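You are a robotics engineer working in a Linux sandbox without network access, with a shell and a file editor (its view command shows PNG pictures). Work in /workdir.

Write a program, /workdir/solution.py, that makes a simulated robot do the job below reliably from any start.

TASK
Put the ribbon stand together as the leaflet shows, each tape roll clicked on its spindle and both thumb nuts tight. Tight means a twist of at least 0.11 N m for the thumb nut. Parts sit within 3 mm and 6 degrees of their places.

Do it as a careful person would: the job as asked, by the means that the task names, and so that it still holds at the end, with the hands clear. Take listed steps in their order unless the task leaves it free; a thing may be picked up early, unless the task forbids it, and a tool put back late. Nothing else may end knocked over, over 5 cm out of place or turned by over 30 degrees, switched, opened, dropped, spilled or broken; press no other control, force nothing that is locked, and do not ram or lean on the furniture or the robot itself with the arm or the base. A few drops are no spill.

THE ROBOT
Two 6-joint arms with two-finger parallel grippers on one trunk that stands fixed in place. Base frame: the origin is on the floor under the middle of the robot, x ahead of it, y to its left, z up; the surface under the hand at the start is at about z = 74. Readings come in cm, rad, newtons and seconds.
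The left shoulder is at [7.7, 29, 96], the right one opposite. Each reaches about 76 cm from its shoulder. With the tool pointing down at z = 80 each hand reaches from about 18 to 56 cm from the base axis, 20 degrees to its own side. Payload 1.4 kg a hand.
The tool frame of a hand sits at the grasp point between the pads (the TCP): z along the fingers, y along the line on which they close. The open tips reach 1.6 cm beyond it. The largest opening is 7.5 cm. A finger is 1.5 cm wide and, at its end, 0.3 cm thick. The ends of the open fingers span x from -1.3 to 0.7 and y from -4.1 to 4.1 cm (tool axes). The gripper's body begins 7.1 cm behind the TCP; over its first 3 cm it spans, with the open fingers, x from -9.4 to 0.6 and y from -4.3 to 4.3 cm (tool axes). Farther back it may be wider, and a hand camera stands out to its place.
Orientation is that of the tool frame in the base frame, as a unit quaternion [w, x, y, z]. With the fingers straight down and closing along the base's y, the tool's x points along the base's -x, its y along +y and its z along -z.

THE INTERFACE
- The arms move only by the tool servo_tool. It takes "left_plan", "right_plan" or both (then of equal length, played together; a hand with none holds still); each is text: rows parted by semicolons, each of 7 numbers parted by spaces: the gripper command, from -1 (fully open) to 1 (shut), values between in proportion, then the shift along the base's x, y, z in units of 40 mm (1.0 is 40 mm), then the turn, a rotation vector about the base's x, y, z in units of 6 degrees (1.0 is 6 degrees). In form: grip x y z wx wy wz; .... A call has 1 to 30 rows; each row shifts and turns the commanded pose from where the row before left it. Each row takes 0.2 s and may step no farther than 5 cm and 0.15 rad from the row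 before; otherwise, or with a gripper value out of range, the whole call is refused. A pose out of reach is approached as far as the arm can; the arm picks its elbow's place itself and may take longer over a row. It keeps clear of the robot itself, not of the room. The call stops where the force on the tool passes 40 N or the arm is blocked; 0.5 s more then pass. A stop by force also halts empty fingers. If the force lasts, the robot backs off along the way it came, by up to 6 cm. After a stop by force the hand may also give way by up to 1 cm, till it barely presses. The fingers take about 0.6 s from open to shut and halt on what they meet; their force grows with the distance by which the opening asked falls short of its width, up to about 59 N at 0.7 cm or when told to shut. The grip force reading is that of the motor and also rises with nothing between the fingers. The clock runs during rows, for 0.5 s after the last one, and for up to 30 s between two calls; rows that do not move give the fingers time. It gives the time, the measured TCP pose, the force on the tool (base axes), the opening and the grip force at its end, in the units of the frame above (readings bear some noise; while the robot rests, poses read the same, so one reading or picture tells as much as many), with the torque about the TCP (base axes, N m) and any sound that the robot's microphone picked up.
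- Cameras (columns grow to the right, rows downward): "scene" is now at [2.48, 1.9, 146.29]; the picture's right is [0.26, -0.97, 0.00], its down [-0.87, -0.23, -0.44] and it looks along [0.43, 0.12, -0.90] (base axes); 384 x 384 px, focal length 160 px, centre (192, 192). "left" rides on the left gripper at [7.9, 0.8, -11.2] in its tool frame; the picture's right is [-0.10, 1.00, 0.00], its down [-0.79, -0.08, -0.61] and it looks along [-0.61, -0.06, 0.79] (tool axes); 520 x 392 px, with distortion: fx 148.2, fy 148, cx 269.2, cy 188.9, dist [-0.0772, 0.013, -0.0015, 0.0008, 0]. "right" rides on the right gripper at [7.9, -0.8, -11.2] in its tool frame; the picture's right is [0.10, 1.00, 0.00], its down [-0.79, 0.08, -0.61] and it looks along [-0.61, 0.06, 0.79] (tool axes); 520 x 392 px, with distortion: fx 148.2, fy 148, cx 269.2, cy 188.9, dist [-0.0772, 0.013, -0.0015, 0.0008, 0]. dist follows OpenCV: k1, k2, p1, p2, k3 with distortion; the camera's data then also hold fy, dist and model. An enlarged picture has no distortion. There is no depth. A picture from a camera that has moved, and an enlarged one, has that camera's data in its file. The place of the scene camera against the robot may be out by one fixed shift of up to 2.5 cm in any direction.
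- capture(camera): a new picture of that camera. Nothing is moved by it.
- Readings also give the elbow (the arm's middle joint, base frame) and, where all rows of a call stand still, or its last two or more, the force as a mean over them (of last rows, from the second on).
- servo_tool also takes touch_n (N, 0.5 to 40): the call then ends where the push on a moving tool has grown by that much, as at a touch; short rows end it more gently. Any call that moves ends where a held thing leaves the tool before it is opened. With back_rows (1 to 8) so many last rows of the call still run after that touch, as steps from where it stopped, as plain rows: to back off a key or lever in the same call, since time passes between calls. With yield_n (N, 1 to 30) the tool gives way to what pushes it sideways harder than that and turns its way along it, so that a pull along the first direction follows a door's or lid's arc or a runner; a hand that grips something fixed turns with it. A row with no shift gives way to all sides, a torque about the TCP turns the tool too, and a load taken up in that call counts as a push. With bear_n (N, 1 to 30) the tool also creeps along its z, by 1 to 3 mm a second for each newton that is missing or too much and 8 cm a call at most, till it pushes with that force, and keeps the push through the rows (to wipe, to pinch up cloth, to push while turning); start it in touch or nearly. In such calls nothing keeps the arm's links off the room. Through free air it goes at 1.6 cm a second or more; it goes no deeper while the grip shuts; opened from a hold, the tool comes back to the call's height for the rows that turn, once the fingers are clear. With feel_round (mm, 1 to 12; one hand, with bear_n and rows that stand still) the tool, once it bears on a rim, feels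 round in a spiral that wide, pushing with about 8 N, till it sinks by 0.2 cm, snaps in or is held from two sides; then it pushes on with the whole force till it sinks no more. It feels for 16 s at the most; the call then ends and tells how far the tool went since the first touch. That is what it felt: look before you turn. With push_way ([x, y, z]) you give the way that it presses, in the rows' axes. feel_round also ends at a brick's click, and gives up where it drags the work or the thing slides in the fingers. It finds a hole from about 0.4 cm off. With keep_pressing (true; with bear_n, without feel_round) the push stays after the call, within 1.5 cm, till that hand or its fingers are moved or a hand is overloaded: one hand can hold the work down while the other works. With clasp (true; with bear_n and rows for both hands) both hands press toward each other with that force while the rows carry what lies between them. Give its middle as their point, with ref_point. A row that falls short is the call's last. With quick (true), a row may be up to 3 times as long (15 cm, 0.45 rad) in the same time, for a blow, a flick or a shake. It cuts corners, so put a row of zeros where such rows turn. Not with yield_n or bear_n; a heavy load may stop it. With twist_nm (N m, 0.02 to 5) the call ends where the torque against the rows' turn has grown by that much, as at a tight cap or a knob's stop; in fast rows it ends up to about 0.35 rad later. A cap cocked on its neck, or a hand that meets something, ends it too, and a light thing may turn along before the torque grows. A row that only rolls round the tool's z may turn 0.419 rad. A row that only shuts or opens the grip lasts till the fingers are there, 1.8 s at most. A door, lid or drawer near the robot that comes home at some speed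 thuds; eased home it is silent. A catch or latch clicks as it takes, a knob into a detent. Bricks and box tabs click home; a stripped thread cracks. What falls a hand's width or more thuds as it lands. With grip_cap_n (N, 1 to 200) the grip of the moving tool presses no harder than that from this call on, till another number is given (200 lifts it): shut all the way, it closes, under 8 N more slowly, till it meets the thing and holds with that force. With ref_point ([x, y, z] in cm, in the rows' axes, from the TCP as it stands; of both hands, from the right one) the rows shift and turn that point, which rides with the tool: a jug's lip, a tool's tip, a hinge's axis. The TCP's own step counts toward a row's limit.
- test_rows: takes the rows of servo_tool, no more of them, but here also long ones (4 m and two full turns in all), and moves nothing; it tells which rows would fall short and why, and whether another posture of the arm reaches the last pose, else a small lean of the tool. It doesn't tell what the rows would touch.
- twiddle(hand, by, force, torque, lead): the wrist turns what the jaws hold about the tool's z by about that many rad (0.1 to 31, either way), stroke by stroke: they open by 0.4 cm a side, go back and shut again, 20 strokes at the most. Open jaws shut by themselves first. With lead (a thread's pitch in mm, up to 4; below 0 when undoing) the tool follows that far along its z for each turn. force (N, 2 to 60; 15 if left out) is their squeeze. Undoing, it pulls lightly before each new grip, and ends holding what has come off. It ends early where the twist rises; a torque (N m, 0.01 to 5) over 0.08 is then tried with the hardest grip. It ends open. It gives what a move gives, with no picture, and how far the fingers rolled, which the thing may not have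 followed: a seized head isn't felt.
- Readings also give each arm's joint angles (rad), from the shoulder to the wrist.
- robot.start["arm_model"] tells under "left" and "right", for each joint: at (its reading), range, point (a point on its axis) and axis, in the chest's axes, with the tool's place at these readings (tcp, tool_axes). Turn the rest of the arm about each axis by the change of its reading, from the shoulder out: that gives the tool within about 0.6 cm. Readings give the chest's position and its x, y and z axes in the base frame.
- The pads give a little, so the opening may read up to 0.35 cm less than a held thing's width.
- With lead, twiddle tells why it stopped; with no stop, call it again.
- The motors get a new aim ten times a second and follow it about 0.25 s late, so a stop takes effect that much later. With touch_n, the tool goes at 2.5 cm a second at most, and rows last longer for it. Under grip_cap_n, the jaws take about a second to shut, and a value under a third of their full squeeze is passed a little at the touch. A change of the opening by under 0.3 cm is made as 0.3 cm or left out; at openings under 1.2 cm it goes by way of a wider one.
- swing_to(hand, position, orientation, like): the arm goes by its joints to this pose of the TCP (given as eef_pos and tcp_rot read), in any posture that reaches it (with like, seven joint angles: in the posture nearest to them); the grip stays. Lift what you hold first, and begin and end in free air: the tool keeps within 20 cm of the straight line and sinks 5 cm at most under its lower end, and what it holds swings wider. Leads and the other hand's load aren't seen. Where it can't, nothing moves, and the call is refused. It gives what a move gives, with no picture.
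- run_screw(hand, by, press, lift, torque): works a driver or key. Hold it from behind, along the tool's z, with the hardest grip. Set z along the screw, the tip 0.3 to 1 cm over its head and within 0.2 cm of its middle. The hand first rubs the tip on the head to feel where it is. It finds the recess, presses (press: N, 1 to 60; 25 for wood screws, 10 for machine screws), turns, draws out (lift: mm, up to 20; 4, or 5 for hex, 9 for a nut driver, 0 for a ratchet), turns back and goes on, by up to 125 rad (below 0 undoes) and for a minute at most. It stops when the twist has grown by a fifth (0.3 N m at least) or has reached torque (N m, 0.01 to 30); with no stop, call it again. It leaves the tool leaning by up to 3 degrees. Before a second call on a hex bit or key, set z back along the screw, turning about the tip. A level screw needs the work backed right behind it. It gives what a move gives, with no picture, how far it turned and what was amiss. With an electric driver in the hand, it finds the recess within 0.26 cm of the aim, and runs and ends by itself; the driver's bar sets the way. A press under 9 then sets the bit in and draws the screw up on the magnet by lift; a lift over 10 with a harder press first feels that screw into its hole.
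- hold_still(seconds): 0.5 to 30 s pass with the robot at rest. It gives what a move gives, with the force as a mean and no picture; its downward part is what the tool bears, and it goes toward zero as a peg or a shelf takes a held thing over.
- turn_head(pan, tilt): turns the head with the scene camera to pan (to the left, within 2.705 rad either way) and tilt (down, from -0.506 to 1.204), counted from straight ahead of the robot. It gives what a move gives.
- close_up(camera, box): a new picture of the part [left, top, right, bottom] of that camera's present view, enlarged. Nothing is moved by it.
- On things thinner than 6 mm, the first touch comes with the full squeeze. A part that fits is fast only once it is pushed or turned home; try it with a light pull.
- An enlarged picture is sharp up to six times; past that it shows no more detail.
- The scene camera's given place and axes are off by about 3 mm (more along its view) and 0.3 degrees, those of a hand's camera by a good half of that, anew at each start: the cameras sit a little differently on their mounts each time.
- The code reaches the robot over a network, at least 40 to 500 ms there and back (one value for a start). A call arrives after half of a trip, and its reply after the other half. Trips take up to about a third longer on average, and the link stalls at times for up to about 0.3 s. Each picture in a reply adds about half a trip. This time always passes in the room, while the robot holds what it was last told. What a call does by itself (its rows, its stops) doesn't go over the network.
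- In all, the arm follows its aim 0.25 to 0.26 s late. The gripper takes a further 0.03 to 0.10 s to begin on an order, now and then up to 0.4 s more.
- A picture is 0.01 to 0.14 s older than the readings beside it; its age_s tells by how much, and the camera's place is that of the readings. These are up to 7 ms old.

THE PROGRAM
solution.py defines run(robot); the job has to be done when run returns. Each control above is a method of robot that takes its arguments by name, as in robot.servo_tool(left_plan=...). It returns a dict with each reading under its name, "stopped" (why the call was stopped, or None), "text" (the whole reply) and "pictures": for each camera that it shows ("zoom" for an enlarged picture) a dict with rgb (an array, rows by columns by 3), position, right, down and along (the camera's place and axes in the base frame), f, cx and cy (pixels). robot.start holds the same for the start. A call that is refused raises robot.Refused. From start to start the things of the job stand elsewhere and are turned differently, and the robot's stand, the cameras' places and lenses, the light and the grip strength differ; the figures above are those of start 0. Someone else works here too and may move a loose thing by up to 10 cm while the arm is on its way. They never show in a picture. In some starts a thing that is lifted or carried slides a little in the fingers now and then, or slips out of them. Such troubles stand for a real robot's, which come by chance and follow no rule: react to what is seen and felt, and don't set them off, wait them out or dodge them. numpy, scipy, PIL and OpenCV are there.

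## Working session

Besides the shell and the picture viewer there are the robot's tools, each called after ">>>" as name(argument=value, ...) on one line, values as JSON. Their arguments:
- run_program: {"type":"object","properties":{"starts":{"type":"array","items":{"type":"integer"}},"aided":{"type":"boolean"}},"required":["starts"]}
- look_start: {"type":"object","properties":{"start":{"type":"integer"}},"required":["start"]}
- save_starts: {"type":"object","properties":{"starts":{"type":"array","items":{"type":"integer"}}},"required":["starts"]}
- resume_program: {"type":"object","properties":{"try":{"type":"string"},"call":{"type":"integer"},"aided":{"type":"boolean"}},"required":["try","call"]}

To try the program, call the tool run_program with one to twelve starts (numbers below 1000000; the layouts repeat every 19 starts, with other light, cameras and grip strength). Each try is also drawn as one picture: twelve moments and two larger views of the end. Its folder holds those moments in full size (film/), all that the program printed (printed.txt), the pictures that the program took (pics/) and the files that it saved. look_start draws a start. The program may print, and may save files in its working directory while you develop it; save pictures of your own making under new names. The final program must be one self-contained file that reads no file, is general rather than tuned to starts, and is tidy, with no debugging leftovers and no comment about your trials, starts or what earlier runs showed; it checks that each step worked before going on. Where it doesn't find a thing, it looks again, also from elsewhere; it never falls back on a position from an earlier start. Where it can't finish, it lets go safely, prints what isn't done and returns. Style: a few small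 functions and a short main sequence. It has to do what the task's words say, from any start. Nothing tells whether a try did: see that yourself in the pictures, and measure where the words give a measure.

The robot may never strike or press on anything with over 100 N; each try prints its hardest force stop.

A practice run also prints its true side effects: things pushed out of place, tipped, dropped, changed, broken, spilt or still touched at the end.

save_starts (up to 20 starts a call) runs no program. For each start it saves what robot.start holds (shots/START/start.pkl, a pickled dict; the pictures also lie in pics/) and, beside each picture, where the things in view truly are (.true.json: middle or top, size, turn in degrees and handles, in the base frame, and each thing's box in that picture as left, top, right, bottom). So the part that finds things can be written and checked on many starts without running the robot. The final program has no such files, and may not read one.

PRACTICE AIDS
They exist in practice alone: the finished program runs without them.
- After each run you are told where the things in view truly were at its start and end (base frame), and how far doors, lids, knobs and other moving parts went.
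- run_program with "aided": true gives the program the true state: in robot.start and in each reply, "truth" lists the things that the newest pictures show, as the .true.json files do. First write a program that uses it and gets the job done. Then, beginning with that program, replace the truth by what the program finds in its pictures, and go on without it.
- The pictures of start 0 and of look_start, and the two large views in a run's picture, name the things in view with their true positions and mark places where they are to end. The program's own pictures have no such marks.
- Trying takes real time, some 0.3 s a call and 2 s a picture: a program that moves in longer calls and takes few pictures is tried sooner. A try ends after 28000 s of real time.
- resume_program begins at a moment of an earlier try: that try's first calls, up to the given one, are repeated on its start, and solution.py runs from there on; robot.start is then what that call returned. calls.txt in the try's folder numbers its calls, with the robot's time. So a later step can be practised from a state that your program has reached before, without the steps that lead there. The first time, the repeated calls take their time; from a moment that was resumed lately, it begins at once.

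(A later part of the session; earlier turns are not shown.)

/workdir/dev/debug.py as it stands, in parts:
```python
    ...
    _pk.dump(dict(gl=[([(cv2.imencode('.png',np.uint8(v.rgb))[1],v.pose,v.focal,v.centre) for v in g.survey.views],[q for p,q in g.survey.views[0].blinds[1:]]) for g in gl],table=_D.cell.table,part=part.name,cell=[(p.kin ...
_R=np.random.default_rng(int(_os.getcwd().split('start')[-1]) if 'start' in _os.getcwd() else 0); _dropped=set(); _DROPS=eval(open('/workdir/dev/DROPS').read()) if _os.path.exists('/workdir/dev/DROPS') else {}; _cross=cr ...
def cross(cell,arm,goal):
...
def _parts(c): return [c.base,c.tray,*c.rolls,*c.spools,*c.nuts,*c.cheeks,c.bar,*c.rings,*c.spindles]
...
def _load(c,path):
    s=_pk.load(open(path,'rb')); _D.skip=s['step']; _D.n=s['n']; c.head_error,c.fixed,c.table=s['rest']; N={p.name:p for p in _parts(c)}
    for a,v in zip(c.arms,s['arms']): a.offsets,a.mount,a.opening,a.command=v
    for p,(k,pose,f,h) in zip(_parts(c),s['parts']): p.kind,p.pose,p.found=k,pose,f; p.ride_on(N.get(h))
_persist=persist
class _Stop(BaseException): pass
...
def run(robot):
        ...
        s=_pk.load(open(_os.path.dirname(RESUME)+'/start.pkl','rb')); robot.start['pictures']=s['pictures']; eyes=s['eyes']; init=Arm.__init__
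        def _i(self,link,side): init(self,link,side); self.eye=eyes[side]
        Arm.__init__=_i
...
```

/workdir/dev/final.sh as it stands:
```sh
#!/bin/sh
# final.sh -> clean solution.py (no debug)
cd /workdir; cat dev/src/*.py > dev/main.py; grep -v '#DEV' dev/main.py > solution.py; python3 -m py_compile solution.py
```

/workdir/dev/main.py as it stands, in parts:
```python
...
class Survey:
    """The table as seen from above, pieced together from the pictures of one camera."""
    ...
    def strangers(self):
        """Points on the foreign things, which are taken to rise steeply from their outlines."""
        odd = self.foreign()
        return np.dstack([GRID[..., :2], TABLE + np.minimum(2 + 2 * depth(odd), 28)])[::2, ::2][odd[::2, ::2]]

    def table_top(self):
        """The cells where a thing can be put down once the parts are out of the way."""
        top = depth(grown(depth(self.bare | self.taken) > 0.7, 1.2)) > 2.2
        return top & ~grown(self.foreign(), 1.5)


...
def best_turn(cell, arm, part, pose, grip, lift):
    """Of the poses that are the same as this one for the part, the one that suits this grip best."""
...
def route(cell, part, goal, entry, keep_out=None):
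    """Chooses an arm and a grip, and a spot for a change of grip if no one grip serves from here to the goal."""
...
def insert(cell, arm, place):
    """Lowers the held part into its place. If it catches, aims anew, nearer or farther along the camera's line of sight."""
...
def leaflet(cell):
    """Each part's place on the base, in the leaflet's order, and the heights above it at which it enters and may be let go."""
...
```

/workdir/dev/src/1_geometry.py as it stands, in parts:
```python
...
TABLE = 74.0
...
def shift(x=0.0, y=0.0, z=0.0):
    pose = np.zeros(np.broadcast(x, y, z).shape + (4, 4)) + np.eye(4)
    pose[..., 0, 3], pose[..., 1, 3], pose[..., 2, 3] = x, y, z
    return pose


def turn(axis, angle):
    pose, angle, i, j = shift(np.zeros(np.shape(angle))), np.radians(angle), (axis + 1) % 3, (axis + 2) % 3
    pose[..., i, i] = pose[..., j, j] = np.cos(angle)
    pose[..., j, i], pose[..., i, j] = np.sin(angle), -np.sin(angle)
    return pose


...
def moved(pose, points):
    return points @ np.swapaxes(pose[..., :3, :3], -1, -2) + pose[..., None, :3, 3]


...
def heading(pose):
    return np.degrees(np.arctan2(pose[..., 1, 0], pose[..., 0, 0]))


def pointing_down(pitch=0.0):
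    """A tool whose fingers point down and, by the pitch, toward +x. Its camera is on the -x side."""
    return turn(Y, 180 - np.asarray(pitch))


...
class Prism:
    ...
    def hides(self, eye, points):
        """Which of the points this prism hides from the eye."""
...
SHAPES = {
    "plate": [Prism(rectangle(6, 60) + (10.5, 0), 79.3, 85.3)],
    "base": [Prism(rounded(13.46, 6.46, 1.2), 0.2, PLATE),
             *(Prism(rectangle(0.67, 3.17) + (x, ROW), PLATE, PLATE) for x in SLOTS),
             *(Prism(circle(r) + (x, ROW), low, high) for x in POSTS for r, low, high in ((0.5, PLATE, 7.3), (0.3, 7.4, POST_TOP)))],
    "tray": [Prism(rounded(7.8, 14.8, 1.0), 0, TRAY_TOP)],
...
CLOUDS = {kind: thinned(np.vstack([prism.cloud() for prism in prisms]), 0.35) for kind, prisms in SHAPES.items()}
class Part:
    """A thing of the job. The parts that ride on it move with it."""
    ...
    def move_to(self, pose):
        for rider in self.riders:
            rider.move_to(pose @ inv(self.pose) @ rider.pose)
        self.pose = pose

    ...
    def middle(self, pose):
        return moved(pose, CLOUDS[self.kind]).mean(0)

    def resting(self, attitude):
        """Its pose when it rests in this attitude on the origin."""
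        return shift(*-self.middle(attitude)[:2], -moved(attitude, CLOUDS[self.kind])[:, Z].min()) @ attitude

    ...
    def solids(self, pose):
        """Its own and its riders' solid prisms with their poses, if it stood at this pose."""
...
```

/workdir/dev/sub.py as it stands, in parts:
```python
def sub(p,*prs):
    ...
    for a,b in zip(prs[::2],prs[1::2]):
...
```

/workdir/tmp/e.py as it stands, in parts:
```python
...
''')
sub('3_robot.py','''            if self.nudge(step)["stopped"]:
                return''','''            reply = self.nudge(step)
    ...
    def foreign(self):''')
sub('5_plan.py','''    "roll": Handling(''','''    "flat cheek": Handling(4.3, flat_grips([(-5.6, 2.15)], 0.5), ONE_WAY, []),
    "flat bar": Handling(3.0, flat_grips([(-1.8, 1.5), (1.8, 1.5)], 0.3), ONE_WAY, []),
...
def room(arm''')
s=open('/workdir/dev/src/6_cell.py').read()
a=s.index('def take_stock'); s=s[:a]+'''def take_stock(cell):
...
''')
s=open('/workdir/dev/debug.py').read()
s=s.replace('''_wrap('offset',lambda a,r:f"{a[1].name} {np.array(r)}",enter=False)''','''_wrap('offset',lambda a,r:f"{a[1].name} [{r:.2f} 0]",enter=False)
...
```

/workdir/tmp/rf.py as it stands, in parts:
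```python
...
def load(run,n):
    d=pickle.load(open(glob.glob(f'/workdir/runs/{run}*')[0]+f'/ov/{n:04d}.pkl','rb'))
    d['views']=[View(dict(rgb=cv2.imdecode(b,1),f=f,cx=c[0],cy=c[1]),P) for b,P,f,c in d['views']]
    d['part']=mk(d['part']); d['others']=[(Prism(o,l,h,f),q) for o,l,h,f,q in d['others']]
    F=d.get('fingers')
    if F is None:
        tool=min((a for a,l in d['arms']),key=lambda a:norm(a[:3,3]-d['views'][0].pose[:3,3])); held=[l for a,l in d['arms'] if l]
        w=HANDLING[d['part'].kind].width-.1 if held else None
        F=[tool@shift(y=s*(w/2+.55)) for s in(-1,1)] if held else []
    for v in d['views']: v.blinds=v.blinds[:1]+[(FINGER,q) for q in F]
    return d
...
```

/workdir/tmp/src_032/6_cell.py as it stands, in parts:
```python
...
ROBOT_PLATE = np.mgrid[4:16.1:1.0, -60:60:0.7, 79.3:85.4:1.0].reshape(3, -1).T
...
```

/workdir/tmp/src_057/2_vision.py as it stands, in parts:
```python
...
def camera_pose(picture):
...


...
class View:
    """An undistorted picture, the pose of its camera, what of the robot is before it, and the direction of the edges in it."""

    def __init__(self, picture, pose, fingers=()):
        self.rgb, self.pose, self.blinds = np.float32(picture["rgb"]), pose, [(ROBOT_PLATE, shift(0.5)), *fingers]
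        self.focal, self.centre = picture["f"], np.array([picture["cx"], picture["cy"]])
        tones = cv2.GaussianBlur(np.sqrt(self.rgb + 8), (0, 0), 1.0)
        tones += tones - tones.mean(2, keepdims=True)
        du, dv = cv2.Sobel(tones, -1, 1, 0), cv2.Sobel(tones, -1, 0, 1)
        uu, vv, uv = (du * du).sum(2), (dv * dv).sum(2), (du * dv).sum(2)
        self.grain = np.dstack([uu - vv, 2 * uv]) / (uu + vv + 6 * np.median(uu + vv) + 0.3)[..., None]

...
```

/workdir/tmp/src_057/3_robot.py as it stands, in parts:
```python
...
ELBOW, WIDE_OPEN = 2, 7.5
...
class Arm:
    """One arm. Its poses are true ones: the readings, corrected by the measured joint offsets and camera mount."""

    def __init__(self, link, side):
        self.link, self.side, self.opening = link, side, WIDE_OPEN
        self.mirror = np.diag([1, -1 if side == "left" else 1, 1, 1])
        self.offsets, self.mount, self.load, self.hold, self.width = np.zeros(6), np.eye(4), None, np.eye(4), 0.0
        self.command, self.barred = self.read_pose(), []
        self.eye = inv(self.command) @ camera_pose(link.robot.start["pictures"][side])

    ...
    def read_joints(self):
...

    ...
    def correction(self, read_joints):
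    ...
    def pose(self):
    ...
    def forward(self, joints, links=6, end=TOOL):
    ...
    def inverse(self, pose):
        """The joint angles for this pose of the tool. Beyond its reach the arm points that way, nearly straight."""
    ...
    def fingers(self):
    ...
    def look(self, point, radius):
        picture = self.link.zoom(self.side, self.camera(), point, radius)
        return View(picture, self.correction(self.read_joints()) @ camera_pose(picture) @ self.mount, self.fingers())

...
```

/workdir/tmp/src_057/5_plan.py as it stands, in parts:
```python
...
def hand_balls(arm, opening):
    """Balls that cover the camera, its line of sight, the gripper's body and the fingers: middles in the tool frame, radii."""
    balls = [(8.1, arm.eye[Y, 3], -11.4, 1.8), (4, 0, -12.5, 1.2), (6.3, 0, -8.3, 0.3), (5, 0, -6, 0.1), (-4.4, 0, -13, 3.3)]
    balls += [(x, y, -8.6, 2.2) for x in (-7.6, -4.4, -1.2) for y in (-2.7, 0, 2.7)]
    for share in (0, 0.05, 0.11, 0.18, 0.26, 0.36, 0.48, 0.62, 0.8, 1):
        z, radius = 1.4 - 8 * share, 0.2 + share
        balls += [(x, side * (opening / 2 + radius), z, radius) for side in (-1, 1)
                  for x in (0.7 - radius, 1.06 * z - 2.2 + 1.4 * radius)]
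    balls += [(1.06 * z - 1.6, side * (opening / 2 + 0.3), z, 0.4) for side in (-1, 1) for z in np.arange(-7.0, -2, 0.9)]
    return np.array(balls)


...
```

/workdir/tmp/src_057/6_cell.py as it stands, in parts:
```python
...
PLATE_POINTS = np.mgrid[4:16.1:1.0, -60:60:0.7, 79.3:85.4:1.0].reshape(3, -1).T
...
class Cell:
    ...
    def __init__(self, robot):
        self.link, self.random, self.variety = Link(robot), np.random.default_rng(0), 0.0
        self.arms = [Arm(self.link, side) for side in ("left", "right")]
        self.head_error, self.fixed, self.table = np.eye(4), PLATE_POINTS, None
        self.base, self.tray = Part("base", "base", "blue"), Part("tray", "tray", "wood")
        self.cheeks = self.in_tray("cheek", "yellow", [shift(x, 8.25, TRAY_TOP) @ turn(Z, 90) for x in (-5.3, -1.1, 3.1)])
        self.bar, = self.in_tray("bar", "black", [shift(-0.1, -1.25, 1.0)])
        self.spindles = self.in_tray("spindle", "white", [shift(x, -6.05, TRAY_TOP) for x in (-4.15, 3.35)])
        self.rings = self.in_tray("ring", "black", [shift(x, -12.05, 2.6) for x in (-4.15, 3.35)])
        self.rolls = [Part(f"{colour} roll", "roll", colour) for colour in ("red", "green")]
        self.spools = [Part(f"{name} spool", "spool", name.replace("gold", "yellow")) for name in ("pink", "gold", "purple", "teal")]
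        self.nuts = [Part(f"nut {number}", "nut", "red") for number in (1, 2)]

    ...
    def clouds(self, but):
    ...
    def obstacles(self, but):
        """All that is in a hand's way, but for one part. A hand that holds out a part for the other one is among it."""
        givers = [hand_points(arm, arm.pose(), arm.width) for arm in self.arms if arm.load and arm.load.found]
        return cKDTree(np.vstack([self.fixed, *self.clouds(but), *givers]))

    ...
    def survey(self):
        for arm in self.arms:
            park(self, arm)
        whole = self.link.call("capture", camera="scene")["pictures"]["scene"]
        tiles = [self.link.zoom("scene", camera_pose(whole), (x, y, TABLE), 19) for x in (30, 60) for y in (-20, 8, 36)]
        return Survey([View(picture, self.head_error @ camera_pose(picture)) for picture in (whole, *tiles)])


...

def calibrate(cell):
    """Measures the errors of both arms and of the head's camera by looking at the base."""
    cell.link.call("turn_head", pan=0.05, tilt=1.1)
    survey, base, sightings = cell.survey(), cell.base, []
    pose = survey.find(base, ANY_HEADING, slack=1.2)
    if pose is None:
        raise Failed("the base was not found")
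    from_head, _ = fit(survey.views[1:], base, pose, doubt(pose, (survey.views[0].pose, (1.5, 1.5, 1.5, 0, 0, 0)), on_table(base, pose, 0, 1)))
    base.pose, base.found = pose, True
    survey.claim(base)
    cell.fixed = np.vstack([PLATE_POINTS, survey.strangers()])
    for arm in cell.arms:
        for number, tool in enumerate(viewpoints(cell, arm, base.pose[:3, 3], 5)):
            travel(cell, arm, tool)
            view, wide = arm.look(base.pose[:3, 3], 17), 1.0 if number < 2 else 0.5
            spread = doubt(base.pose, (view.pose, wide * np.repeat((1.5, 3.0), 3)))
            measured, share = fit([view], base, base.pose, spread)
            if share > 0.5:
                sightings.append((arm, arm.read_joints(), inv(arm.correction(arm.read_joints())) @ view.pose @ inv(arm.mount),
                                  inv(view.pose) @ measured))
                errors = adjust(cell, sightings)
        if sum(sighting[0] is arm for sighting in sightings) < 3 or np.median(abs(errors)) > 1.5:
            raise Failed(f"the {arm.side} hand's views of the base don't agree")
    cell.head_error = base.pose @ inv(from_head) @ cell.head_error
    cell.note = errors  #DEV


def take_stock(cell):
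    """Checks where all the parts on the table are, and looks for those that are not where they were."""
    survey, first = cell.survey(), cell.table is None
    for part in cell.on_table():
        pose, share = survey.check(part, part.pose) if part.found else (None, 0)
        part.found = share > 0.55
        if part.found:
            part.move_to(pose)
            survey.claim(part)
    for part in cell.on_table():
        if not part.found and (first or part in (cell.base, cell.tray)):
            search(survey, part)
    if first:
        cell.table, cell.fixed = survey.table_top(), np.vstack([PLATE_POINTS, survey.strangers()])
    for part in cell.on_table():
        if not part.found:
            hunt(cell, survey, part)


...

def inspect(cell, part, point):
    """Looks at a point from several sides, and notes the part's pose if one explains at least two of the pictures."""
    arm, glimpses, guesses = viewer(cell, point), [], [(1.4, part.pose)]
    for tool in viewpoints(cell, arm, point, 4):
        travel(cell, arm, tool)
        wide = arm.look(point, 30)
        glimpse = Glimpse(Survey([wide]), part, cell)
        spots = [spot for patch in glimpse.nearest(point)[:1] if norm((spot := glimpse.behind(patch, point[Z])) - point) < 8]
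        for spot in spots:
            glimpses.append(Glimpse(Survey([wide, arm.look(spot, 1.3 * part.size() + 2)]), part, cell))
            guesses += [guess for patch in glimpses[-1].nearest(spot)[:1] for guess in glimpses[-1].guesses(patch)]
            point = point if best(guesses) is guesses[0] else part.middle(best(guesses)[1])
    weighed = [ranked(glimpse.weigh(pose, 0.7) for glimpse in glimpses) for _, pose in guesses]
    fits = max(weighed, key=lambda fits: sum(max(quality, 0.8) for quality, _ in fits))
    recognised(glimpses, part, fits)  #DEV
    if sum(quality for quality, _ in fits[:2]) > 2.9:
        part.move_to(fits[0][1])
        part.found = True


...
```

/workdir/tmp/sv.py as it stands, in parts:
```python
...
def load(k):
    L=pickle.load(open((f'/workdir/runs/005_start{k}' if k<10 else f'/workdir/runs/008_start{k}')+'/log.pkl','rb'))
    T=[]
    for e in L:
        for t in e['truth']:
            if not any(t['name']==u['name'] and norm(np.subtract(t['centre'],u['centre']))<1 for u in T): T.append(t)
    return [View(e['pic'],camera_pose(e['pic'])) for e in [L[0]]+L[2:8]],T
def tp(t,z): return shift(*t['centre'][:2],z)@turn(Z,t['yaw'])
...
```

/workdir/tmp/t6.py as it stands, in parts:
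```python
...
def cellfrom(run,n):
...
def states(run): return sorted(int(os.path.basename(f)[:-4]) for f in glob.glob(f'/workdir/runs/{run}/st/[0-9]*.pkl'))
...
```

```bash
cd /workdir && cat tmp/t6.py | head -40; cp dev/main.py tmp/main_057.py; time python3 tmp/t11.py 057 053 > tmp/plan_old.txt; cat tmp/plan_old.txt
```

```text
"""offline: can the planner get fallen parts to their places?"""
from sv import *; import copy
class FakeRobot:
    def __init__(s,k): s.start=pickle.load(open(f'/workdir/shots/{k%19}/start.pkl','rb'))
def cellfrom(run,n):
    s=pickle.load(open(f'/workdir/runs/{run}/st/{n}.pkl','rb')); c=Cell(FakeRobot(int(run.split('start')[1])))
    P=[c.base,c.tray,*c.rolls,*c.spools,*c.nuts,*c.cheeks,c.bar,*c.rings,*c.spindles]; N={p.name:p for p in P}
    c.head_error,c.fixed,c.table=s['rest']
    for a,v in zip(c.arms,s['arms']): a.offsets,a.mount,a.opening,a.command=v
    for p,(k,pose,f,h) in zip(P,s['parts']): p.kind,p.pose,p.found=k,pose,f; p.ride_on(N.get(h))
    return c
def plan(cell,part,place):
    out=''
    for _ in range(5):
        giver=None
        if (rescue:=rescue_for(cell,part)):
            def pk(cell,giver,part,grip):
                grip=inv(part.pose)@best_turn(cell,giver,part,part.pose,grip,3)@grip
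                giver.load,giver.hold,giver.width=part,inv(grip),handling(part).width; part.found=False
                giver.rise=lambda *a:None; giver.glide=lambda q,*a:setattr(giver,'pose',lambda:giver.forward(q))
            main.pick=pk
            def pd(cell,arm,spot): T=np.degrees(np.arccos(spot[Z,Z].clip(-1,1))); ax=np.cross(spot[:3,Z],(0,0,1)); ax/=norm(ax)+1e-9; to=0 if T<50 else 90 if T<140 else 180; arm.load.pose=shift(*spot[:2,3],74)@part.resting(screw(np.r_[0,0,0,ax*(T-to)])@spot); arm.load.found=True; arm.load=None
            main.put_down=pd
            try: giver=raise_up(cell,part,rescue); out+='H'+giver.side[0]
            except Failed as e:
                if 'handed' not in str(e): raise
                set_aside(cell,[a for a in cell.arms if a.load][0]); out+='S%.0f'%np.degrees(np.arccos(part.pose[Z,Z].clip(-1,1))); continue
        arm,grip,spot=route(cell,part,place.host.pose@place.pose,place.entry)
        out+=arm.side[0]+'(%.2f)'%cell.note[2]
        if giver: giver.load=None
        if spot is None: return out
        part.pose=spot
    return out+' NOWAY'
main.travel=lambda c,a,g:setattr(a,'pose',lambda:g); main.measure_hold=lambda *a:True; main.look_at=lambda *a:None
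import glob,os
def states(run): return sorted(int(os.path.basename(f)[:-4]) for f in glob.glob(f'/workdir/runs/{run}/st/[0-9]*.pkl'))
if __name__=='__main__':
  R=np.random.default_rng(1)
  A={'cheek':[turn(X,90),turn(X,-90)],'bar':[turn(X,90),turn(X,-90),turn(X,180)],'reel':[turn(X,12),turn(X,168),turn(X,90)],'nut':[turn(X,180),turn(X,90)],'spool':[turn(X,90),turn(X,25)],'ring':[turn(X,90),turn(X,25)],'roll':[turn(X,90)]}
  I={'cheek':1,'bar':3,'reel':5,'roll':4,'spool':7,'ring':8,'nut':12}
541 .33 .38 .48 .57 .49/l.22l.72 .71/l.24l.72 .48 .81 .53 .53 .84 .84 .71 .39
542 .30 .28 .36 .38 .69/l.22l.72 .71/r.25l.72 .53 .81 .25 .34 .84 .84 .60 .35
543 .24 .24 .41 .53 .49/l.22l.74 .71/l.24l.72 .28 .81 .53 .53 .74 .35 .71 .71
544 .49 .19 .20 .55 .69/l.22l.74 .14/l.25l.74 .74 .47 .53 .53 .84 .84 .39 .71
545 .55 .38 .48 .63 .34/l.22l.72 .71/l.23l.72 .54 .68 .53 .53 .84 .49 .71 .71
546 .43 .38 .48 .63 .48/l.22l.72 .39/l.23l.72 .33 .78 .53 .53 .84 .68 .53 .71
547 .46 .42 .52 .62 .36/l.22l.72 .71/l.24l.72 .74 .44 .53 .53 .84 .84 .71 .34
548 .59 .26 1.00* .55 .69/l.23l.74 .70/l.22l.74 .74 .68 .53 .53 .84 .50 .71 FAIL
549 .59 .44 .52 .63 .69/l.22l.72 .71/l.17l.71 .58 .45 .53 .53 .49 .13 .24 .71
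550 .66 .41 .34 .62 .69/l.23l.74 .71/l.25l.74 .67 .81 .53 .31 .84 .65 .71 .71
551 .85 .44 .41 .62 .59/l.18l.72 .45/r.24l.72 .74 .81 .53 .31 .84 .84 .71 .71
552 .59 .44 .52 .62 .69/l.22l.72 .71/l.18l.72 .65 .56 .53 .53 .84 .64 .53 .71
529 .59 .27 1.00* .55 .69/l.23l.74 .69/l.22l.74 .74 .65 .53 .53 .84 .50 .71 .33
530 .59 .44 .52 .63 .69/l.22l.72 .71/l.17l.72 .65 .54 .53 .53 .49 .11 .71 .24
531 .71 .43 .43 .62 .69/l.22l.74 .36/l.25l.74 .65 .81 .53 .32 .84 .65 .56 .71
532 .85 .44 .41 .62 .58/l.20l.72 .45/l.24l.72
533 .59 .44 .52 .63 .69/l.22l.72 .71/r.20r.65 .65 .55 .53 .53 .84 .65 .52 .71
534 .59 .38 .41 .61 .69/l.22l.72 .71/r.25l.72 .74 .81 .36 .19 .21 .76 .71 .75
535 .27 .28 .41 .53 .69/l.22l.72 .61/l.24l.72 .74 .81 .53 .53 .84 .84 .70 .71
536 .35* .19 .33 .42 .39/l.22l.72 .06/l.25l.72 .02 .41 .43 .53 .84 .24 .71 .71
537 .75 .47 .52 .65 .69/l.21l.72 .71/r.23r.52 .53 .41 .53 .53 .84 .43 .53 .71
538 .59 .44 .52 .62 .19/l.22l.72 .71/l.23l.72 .65 .42 .53 .53 .84 .49 .71 .53
539 .29 .35 .47 .53 .53/l.20l.72 .58/r.25r.52 .74 .81 .53 .53 .84 .38 .19 .60
540 .59 .42 .48 .65 .36/l.22l.72 .17/l.23l.72 .21 .81 .33 .18 .84 .84 .71 .71
real	0m38.031s
user	1m13.116s
sys	0m0.538s
```

```bash
cd /workdir && python3 - <<'E'
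import sys; sys.path.insert(0,'/workdir/dev')
from sub import sub
sub('2_vision.py','''what of the robot is before it''','''the solids that may be before it''',
'''    def __init__(self, picture, pose, fingers=()):
        self.rgb, self.pose, self.blinds = np.float32(picture["rgb"]), pose, [(ROBOT_PLATE, shift(0.5)), *fingers]''',
'''    def __init__(self, picture, pose, blinds):
        self.rgb, self.pose, self.blinds = np.float32(picture["rgb"]), pose, blinds''')
sub('3_robot.py','''    def __init__(self, link, side):
        self.link, self.side, self.opening = link, side, WIDE_OPEN''','''    def __init__(self, link, side, plate):
        self.link, self.side, self.plate, self.opening = link, side, plate, WIDE_OPEN''',
'''        return View(picture, self.correction(self.read_joints()) @ camera_pose(picture) @ self.mount, self.fingers())''',
'''        pose = self.correction(self.read_joints()) @ camera_pose(picture) @ self.mount
        return View(picture, pose, self.plate.solids(self.plate.pose) + self.fingers())''')
sub('6_cell.py','''        self.arms = [Arm(self.link, side) for side in ("left", "right")]
        self.head_error, self.fixed, self.table = np.eye(4), PLATE_POINTS, None
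''','''        self.plate = Part("robot's plate", "plate", "black")
        self.arms = [Arm(self.link, side, self.plate) for side in ("left", "right")]
        self.head_error, self.fixed, self.table = np.eye(4), np.zeros((0, 3)), None
''','''np.vstack([self.fixed, *self.clouds(but), *givers])''','''np.vstack([moved(self.plate.pose, PLATE_POINTS), self.fixed, *self.clouds(but), *givers])''',
'''        return Survey([View(picture, self.head_error @ camera_pose(picture)) for picture in (whole, *tiles)])''',
'''        blinds = self.plate.solids(self.plate.pose)
        return Survey([View(picture, self.head_error @ camera_pose(picture), blinds) for picture in (whole, *tiles)])''',
'''    cell.fixed = np.vstack([PLATE_POINTS, survey.strangers()])
''','''    cell.fixed = survey.strangers()
''','''survey.table_top(), np.vstack([PLATE_POINTS, survey.strangers()])''','''survey.table_top(), survey.strangers()''',
'''def calibrate(cell):''','''def plate_pose(arms):
    """Where the robot's plate lies among the corrected poses. They are shifted and turned a little against the read ones."""
    tools = [arm.mirror @ shift(21, -20, 78) @ pointing_down(10) @ arm.mirror for arm in arms]
    left, right = ((tool - arm.forward(arm.inverse(tool) - arm.offsets))[X, 3] for arm, tool in zip(arms, tools))
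    return shift((left + right) / 2) @ turn(Z, np.degrees((right - left) / 40))


def calibrate(cell):''',
'''    cell.head_error = base.pose @ inv(from_head) @ cell.head_error
''','''    cell.head_error, cell.plate.pose = base.pose @ inv(from_head) @ cell.head_error, plate_pose(cell.arms)
''',
'''        part.move_to(fits[0][1])
        part.found = True
''','''        part.move_to(settled(part, fits[0][1]))
        part.found = True
''',
'''def inspect(cell, part, point):''','''def settled(part, pose):
    """The measured pose, or the upright one on the table if the two are nearly the same."""
    upright = shift(*part.middle(pose)[:2], TABLE) @ part.resting(turn(Z, heading(pose)))
    return upright if pose[Z, Z] > 0.975 and abs(pose - upright)[Z, 3] < 0.6 else pose


def inspect(cell, part, point):''')
import re
p='/workdir/dev/debug.py'; s=open(p).read()
s=s.replace("    for p,(k,pose,f,h) in zip(_parts(c),s['parts']): p.kind","    c.plate.pose=plate_pose(c.arms); c.fixed=c.fixed[c.fixed[:,0]>16.5]\n    for p,(k,pose,f,h) in zip(_parts(c),s['parts']): p.kind")
s=s.replace("def _i(self,link,side): init(self,link,side);","def _i(self,link,side,plate): init(self,link,side,plate);")
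open(p,'w').write(s)
p='/workdir/tmp/t6.py'; s=open(p).read()
s=s.replace("    for p,(k,pose,f,h) in zip(P,","    c.plate.pose=plate_pose(c.arms); c.fixed=c.fixed[c.fixed[:,0]>16.5]\n    for p,(k,pose,f,h) in zip(P,")
open(p,'w').write(s)
p='/workdir/tmp/rf.py'; s=open(p).read()
s=s.replace("cy=c[1]),P)","cy=c[1]),P,[(SHAPES['plate'][0],np.eye(4))])")
open(p,'w').write(s)
p='/workdir/tmp/sv.py'; s=open(p).read()
s=s.replace("camera_pose(e['pic']))","camera_pose(e['pic']),[(SHAPES['plate'][0],np.eye(4))])")
open(p,'w').write(s)
E
sh dev/build.sh; python3 tmp/t11.py 057 053 > tmp/plan_new.txt; diff tmp/plan_old.txt tmp/plan_new.txt
```

```text
4,5c4,5
< 544 .49 .19 .20 .55 .69/l.22l.74 .14/l.25l.74 .74 .47 .53 .53 .84 .84 .39 .71
< 545 .55 .38 .48 .63 .34/l.22l.72 .71/l.23l.72 .54 .68 .53 .53 .84 .49 .71 .71
---
> 544 .49 .19 .20 .55 .69/l.22l.74 .17/l.24l.74 .74 .47 .53 .53 .84 .84 .39 .71
> 545 .55 .38 .48 .63 .34/l.22l.72 .71/l.22l.72 .54 .68 .53 .53 .84 .49 .71 .67
8c8
< 548 .59 .26 1.00* .55 .69/l.23l.74 .70/l.22l.74 .74 .68 .53 .53 .84 .50 .71 FAIL
---
> 548 .59 .26 1.00* .55 .69/l.23l.74 .67/l.22l.74 .74 .68 .53 .53 .84 .50 .71 FAIL
11c11
< 551 .85 .44 .41 .62 .59/l.18l.72 .45/r.24l.72 .74 .81 .53 .31 .84 .84 .71 .71
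---
> 551 .85 .44 .41 .62 .59/l.18l.72 .58/r.24l.72 .74 .81 .53 .31 .84 .84 .71 .71
13c13
< 529 .59 .27 1.00* .55 .69/l.23l.74 .69/l.22l.74 .74 .65 .53 .53 .84 .50 .71 .33
---
> 529 .59 .27 1.00* .55 .69/l.23l.74 .66/l.22l.72 .74 .65 .53 .53 .84 .50 .71 .33
16c16
< 532 .85 .44 .41 .62 .58/l.20l.72 .45/l.24l.72
---
> 532 .85 .44 .41 .62 .58/l.20l.72 .62/l.24l.72
19c19
< 535 .27 .28 .41 .53 .69/l.22l.72 .61/l.24l.72 .74 .81 .53 .53 .84 .84 .70 .71
---
> 535 .27 .28 .41 .53 .69/l.22l.72 .62/l.24l.72 .74 .81 .53 .53 .84 .84 .70 .71
```

```bash
cd /workdir && cat > tmp/t17.py <<'E'
from t6 import *
for run in ('057_start548','053_start529'):
    n=states(run)[-2]; cell=cellfrom(run,n); nut=cell.nuts[1]; print(run,n,nut.pose[:3,2:].T,cell.plate.pose[0]); nut.pose=settled(nut,nut.pose); print(nut.pose[:3,2:].T)
    pl=leaflet(cell)[nut]
    for var in (0,.35,.35,.7,.7,.9,.9,.9):
        cell.variety=var
        arm,g,spot=route(cell,nut,pl.host.pose@pl.pose,pl.entry); tool=best_turn(cell,arm,nut,nut.pose,g,3)@g
        vis=[]
        for h in (5,1.5):
            eye=(shift(z=h)@tool@arm.eye)[:3,3]; P=moved(nut.pose,CLOUDS['nut']); pr,q=cell.plate.solids(cell.plate.pose)[0]
            vis.append(1-pr.hides(moved(inv(q),eye[None])[0],moved(inv(q),P)).mean())
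        print(var,arm.side,'rating %.2f tilt %.0f yaw %.0f'%(cell.note[2],np.degrees(np.arccos(-tool[2,2])),heading(tool@turn(Y,180))),np.array(vis),(tool@arm.eye)[:3,3])
E
cd tmp; python3 t17.py
```

```text
057_start548 898 [[-0.06 -0.14  0.99]
 [20.17 24.54 73.77]] [1.   0.03 0.   0.84]
[[ 0.    0.    1.  ]
 [20.12 24.42 74.  ]]
0 left rating 0.45 tilt 24 yaw 8 [1. 1.] [17.91 24.85 89.43]
0.35 left rating 0.41 tilt 12 yaw 8 [0.01 0.  ] [15.   24.45 88.68]
0.35 left rating 0.58 tilt 24 yaw -7 [1. 1.] [18.1  25.41 89.43]
0.7 left rating 0.43 tilt 24 yaw 8 [1. 1.] [17.91 24.85 89.43]
0.7 left rating 0.31 tilt 12 yaw -22 [0.2 0. ] [15.7  27.01 88.68]
0.9 left rating 0.24 tilt 24 yaw -22 [1. 1.] [18.42 25.9  89.43]
0.9 left rating 0.45 tilt 24 yaw 8 [1. 1.] [17.91 24.85 89.43]
0.9 left rating 0.23 tilt 12 yaw 8 [0.01 0.  ] [15.   24.45 88.68]
053_start529 864 [[-0.02  0.06  1.  ]
 [19.79 24.25 73.97]] [1.   0.02 0.   0.79]
[[ 0.    0.    1.  ]
 [19.77 24.3  74.  ]]
0 left rating 0.45 tilt 24 yaw 8 [1.   0.94] [17.56 24.71 89.43]
0.35 left rating 0.31 tilt 12 yaw 8 [0. 0.] [14.65 24.28 88.68]
0.35 left rating 0.46 tilt 24 yaw 8 [1.   0.94] [17.56 24.71 89.43]
0.7 left rating 0.34 tilt 24 yaw 8 [1.   0.94] [17.56 24.71 89.43]
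0.7 left rating 0.21 tilt 12 yaw 8 [0. 0.] [14.65 24.28 88.68]
0.9 left rating 0.19 tilt 24 yaw 8 [1.   0.94] [17.56 24.71 89.43]
0.9 left rating 0.36 tilt 24 yaw -7 [1. 1.] [17.74 25.27 89.43]
0.9 left rating 0.17 tilt 24 yaw -7 [1. 1.] [17.74 25.27 89.43]
```

```bash
cd /workdir && python3 - <<'E'
import sys; sys.path.insert(0,'/workdir/dev')
from sub import sub
sub('5_plan.py','(6.3, 0, -8.3, 0.3), (5, 0, -6, 0.1)','(6.2, 0, -8.3, 0.8), (5, 0, -6.4, 0.5)')
E
sh dev/build.sh; cd tmp; python3 t17.py; cd ..; python3 tmp/t11.py 057 053 > tmp/plan_new2.txt; diff tmp/plan_new.txt tmp/plan_new2.txt
```

```text
057_start548 898 [[-0.06 -0.14  0.99]
 [20.17 24.54 73.77]] [1.   0.03 0.   0.84]
[[ 0.    0.    1.  ]
 [20.12 24.42 74.  ]]
0 left rating 0.44 tilt 24 yaw -7 [1. 1.] [18.1  25.41 89.43]
0.35 left rating 0.33 tilt 24 yaw -7 [1. 1.] [18.1  25.41 89.43]
0.35 left rating 0.49 tilt 24 yaw -7 [1. 1.] [18.1  25.41 89.43]
0.7 left rating 0.36 tilt 24 yaw 8 [1. 1.] [17.91 24.85 89.43]
0.7 left rating 0.21 tilt 24 yaw -7 [1. 1.] [18.1  25.41 89.43]
0.9 left rating 0.19 tilt 24 yaw -22 [1. 1.] [18.42 25.9  89.43]
0.9 left rating 0.36 tilt 24 yaw 8 [1. 1.] [17.91 24.85 89.43]
0.9 left rating 0.17 tilt 24 yaw 8 [1. 1.] [17.91 24.85 89.43]
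053_start529 864 [[-0.02  0.06  1.  ]
 [19.79 24.25 73.97]] [1.   0.02 0.   0.79]
[[ 0.    0.    1.  ]
 [19.77 24.3  74.  ]]
0 left rating 0.31 tilt 24 yaw 8 [1.   0.94] [17.56 24.71 89.43]
0.35 left rating 0.22 tilt 24 yaw 8 [1.   0.94] [17.56 24.71 89.43]
0.35 left rating 0.33 tilt 24 yaw 8 [1.   0.94] [17.56 24.71 89.43]
0.7 left rating 0.26 tilt 24 yaw 8 [1.   0.94] [17.56 24.71 89.43]
0.7 left rating 0.15 tilt 24 yaw 8 [1.   0.94] [17.56 24.71 89.43]
0.9 left rating 0.13 tilt 24 yaw 8 [1.   0.94] [17.56 24.71 89.43]
0.9 left rating 0.24 tilt 24 yaw -7 [1. 1.] [17.74 25.27 89.43]
0.9 left rating 0.11 tilt 24 yaw -7 [1. 1.] [17.74 25.27 89.43]
8,9c8,9
< 548 .59 .26 1.00* .55 .69/l.23l.74 .67/l.22l.74 .74 .68 .53 .53 .84 .50 .71 FAIL
< 549 .59 .44 .52 .63 .69/l.22l.72 .71/l.17l.71 .58 .45 .53 .53 .49 .13 .24 .71
---
> 548 .59 .26 1.00* .55 .69/l.23l.74 .66/l.22l.74 .74 .68 .53 .53 .84 .50 .71 FAIL
> 549 .59 .44 .52 .63 .69/l.22l.72 .71/r.19r.65 .57 .45 .53 .53 .49 .13 .24 .71
11,14c11,14
< 551 .85 .44 .41 .62 .59/l.18l.72 .58/r.24l.72 .74 .81 .53 .31 .84 .84 .71 .71
< 552 .59 .44 .52 .62 .69/l.22l.72 .71/l.18l.72 .65 .56 .53 .53 .84 .64 .53 .71
< 529 .59 .27 1.00* .55 .69/l.23l.74 .66/l.22l.72 .74 .65 .53 .53 .84 .50 .71 .33
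< 530 .59 .44 .52 .63 .69/l.22l.72 .71/l.17l.72 .65 .54 .53 .53 .49 .11 .71 .24
---
> 551 .85 .44 .41 .62 .59/l.18l.72 .45/r.24l.72 .74 .81 .53 .31 .84 .84 .71 .71
> 552 .59 .44 .52 .62 .69/l.22l.72 .71/r.19r.63 .65 .56 .53 .53 .84 .64 .53 .71
> 529 .59 .27 1.00* .55 .69/l.23l.74 .64/l.22l.72 .74 .65 .53 .53 .84 .50 .71 .18
> 530 .59 .44 .52 .63 .69/l.22l.72 .71/r.13l.51 .65 .54 .53 .53 .49 .11 .71 .24
16c16
< 532 .85 .44 .41 .62 .58/l.20l.72 .62/l.24l.72
---
> 532 .85 .44 .41 .62 .58/l.20l.72 .49/l.24l.72
19c19
< 535 .27 .28 .41 .53 .69/l.22l.72 .62/l.24l.72 .74 .81 .53 .53 .84 .84 .70 .71
---
> 535 .27 .28 .41 .53 .69/l.22l.72 .45/l.24l.72 .74 .81 .53 .53 .84 .84 .70 .71
21c21
< 537 .75 .47 .52 .65 .69/l.21l.72 .71/r.23r.52 .53 .41 .53 .53 .84 .43 .53 .71
---
> 537 .75 .47 .52 .65 .69/l.21l.72 .71/r.23r.52 .51 .41 .53 .53 .84 .43 .53 .71
```

```bash
cd /workdir && python3 - <<'E'
import sys; sys.path.insert(0,'/workdir/dev')
from sub import sub
sub('5_plan.py','(6.2, 0, -8.3, 0.8), (5, 0, -6.4, 0.5)','(6.3, 0, -8.3, 0.7), (5, 0, -6, 0.1)')
E
sh dev/build.sh; cd tmp; python3 t17.py; cd ..; python3 tmp/t11.py 057 053 > tmp/plan_new2.txt; diff tmp/plan_new.txt tmp/plan_new2.txt
```

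```text
057_start548 898 [[-0.06 -0.14  0.99]
 [20.17 24.54 73.77]] [1.   0.03 0.   0.84]
[[ 0.    0.    1.  ]
 [20.12 24.42 74.  ]]
0 left rating 0.45 tilt 24 yaw 8 [1. 1.] [17.91 24.85 89.43]
0.35 left rating 0.39 tilt 24 yaw -7 [1. 1.] [18.1  25.41 89.43]
0.35 left rating 0.58 tilt 24 yaw -7 [1. 1.] [18.1  25.41 89.43]
0.7 left rating 0.43 tilt 24 yaw 8 [1. 1.] [17.91 24.85 89.43]
0.7 left rating 0.31 tilt 12 yaw -7 [0.04 0.  ] [15.18 25.77 88.68]
0.9 left rating 0.24 tilt 24 yaw -22 [1. 1.] [18.42 25.9  89.43]
0.9 left rating 0.45 tilt 24 yaw 8 [1. 1.] [17.91 24.85 89.43]
0.9 left rating 0.23 tilt 12 yaw 8 [0.01 0.  ] [15.   24.45 88.68]
053_start529 864 [[-0.02  0.06  1.  ]
 [19.79 24.25 73.97]] [1.   0.02 0.   0.79]
[[ 0.    0.    1.  ]
 [19.77 24.3  74.  ]]
0 left rating 0.41 tilt 24 yaw 8 [1.   0.94] [17.56 24.71 89.43]
0.35 left rating 0.31 tilt 24 yaw 8 [1.   0.94] [17.56 24.71 89.43]
0.35 left rating 0.46 tilt 24 yaw 8 [1.   0.94] [17.56 24.71 89.43]
0.7 left rating 0.34 tilt 24 yaw 8 [1.   0.94] [17.56 24.71 89.43]
0.7 left rating 0.21 tilt 12 yaw 8 [0. 0.] [14.65 24.28 88.68]
0.9 left rating 0.19 tilt 24 yaw 8 [1.   0.94] [17.56 24.71 89.43]
0.9 left rating 0.36 tilt 24 yaw -7 [1. 1.] [17.74 25.27 89.43]
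0.9 left rating 0.17 tilt 24 yaw -7 [1. 1.] [17.74 25.27 89.43]
8,9c8,9
< 548 .59 .26 1.00* .55 .69/l.23l.74 .67/l.22l.74 .74 .68 .53 .53 .84 .50 .71 FAIL
< 549 .59 .44 .52 .63 .69/l.22l.72 .71/l.17l.71 .58 .45 .53 .53 .49 .13 .24 .71
---
> 548 .59 .26 1.00* .55 .69/l.23l.74 .66/l.22l.74 .74 .68 .53 .53 .84 .50 .71 FAIL
> 549 .59 .44 .52 .63 .69/l.22l.72 .71/r.19r.65 .58 .45 .53 .53 .49 .13 .24 .71
11,14c11,14
< 551 .85 .44 .41 .62 .59/l.18l.72 .58/r.24l.72 .74 .81 .53 .31 .84 .84 .71 .71
< 552 .59 .44 .52 .62 .69/l.22l.72 .71/l.18l.72 .65 .56 .53 .53 .84 .64 .53 .71
< 529 .59 .27 1.00* .55 .69/l.23l.74 .66/l.22l.72 .74 .65 .53 .53 .84 .50 .71 .33
< 530 .59 .44 .52 .63 .69/l.22l.72 .71/l.17l.72 .65 .54 .53 .53 .49 .11 .71 .24
---
> 551 .85 .44 .41 .62 .59/l.18l.72 .45/r.24l.72 .74 .81 .53 .31 .84 .84 .71 .71
> 552 .59 .44 .52 .62 .69/l.22l.72 .71/r.19r.63 .65 .56 .53 .53 .84 .64 .53 .71
> 529 .59 .27 1.00* .55 .69/l.23l.74 .66/l.22l.72 .74 .65 .53 .53 .84 .50 .71 .30
> 530 .59 .44 .52 .63 .69/l.22l.72 .71/r.13l.51 .65 .54 .53 .53 .49 .11 .71 .24
16c16
< 532 .85 .44 .41 .62 .58/l.20l.72 .62/l.24l.72
---
> 532 .85 .44 .41 .62 .58/l.20l.72 .51/l.24l.72
19c19
< 535 .27 .28 .41 .53 .69/l.22l.72 .62/l.24l.72 .74 .81 .53 .53 .84 .84 .70 .71
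---
> 535 .27 .28 .41 .53 .69/l.22l.72 .45/l.24l.72 .74 .81 .53 .53 .84 .84 .70 .71
```

```bash
cd /workdir && python3 - <<'E'
import sys; sys.path.insert(0,'/workdir/dev')
from sub import sub
sub('5_plan.py','(6.3, 0, -8.3, 0.7), (5, 0, -6, 0.1)','(6.3, 0, -8.3, 0.3), (5, 0, -6, 0.1)')
E
sh dev/final.sh && grep -n "log(\|_tb\|\.note\|DEV\|recognised\|quality\b" solution.py | cut -c1-160; python3 -m pyflakes solution.py 2>&1 | head; wc solution.py; cp -r dev/src tmp/src_058
```

```text
1125:    fits = max(weighed, key=lambda fits: sum(max(quality, 0.8) for quality, _ in fits))
1126:    if sum(quality for quality, _ in fits[:2]) > 2.9:
python3.13: No module named pyflakes
 1632 10120 80987 solution.py
```

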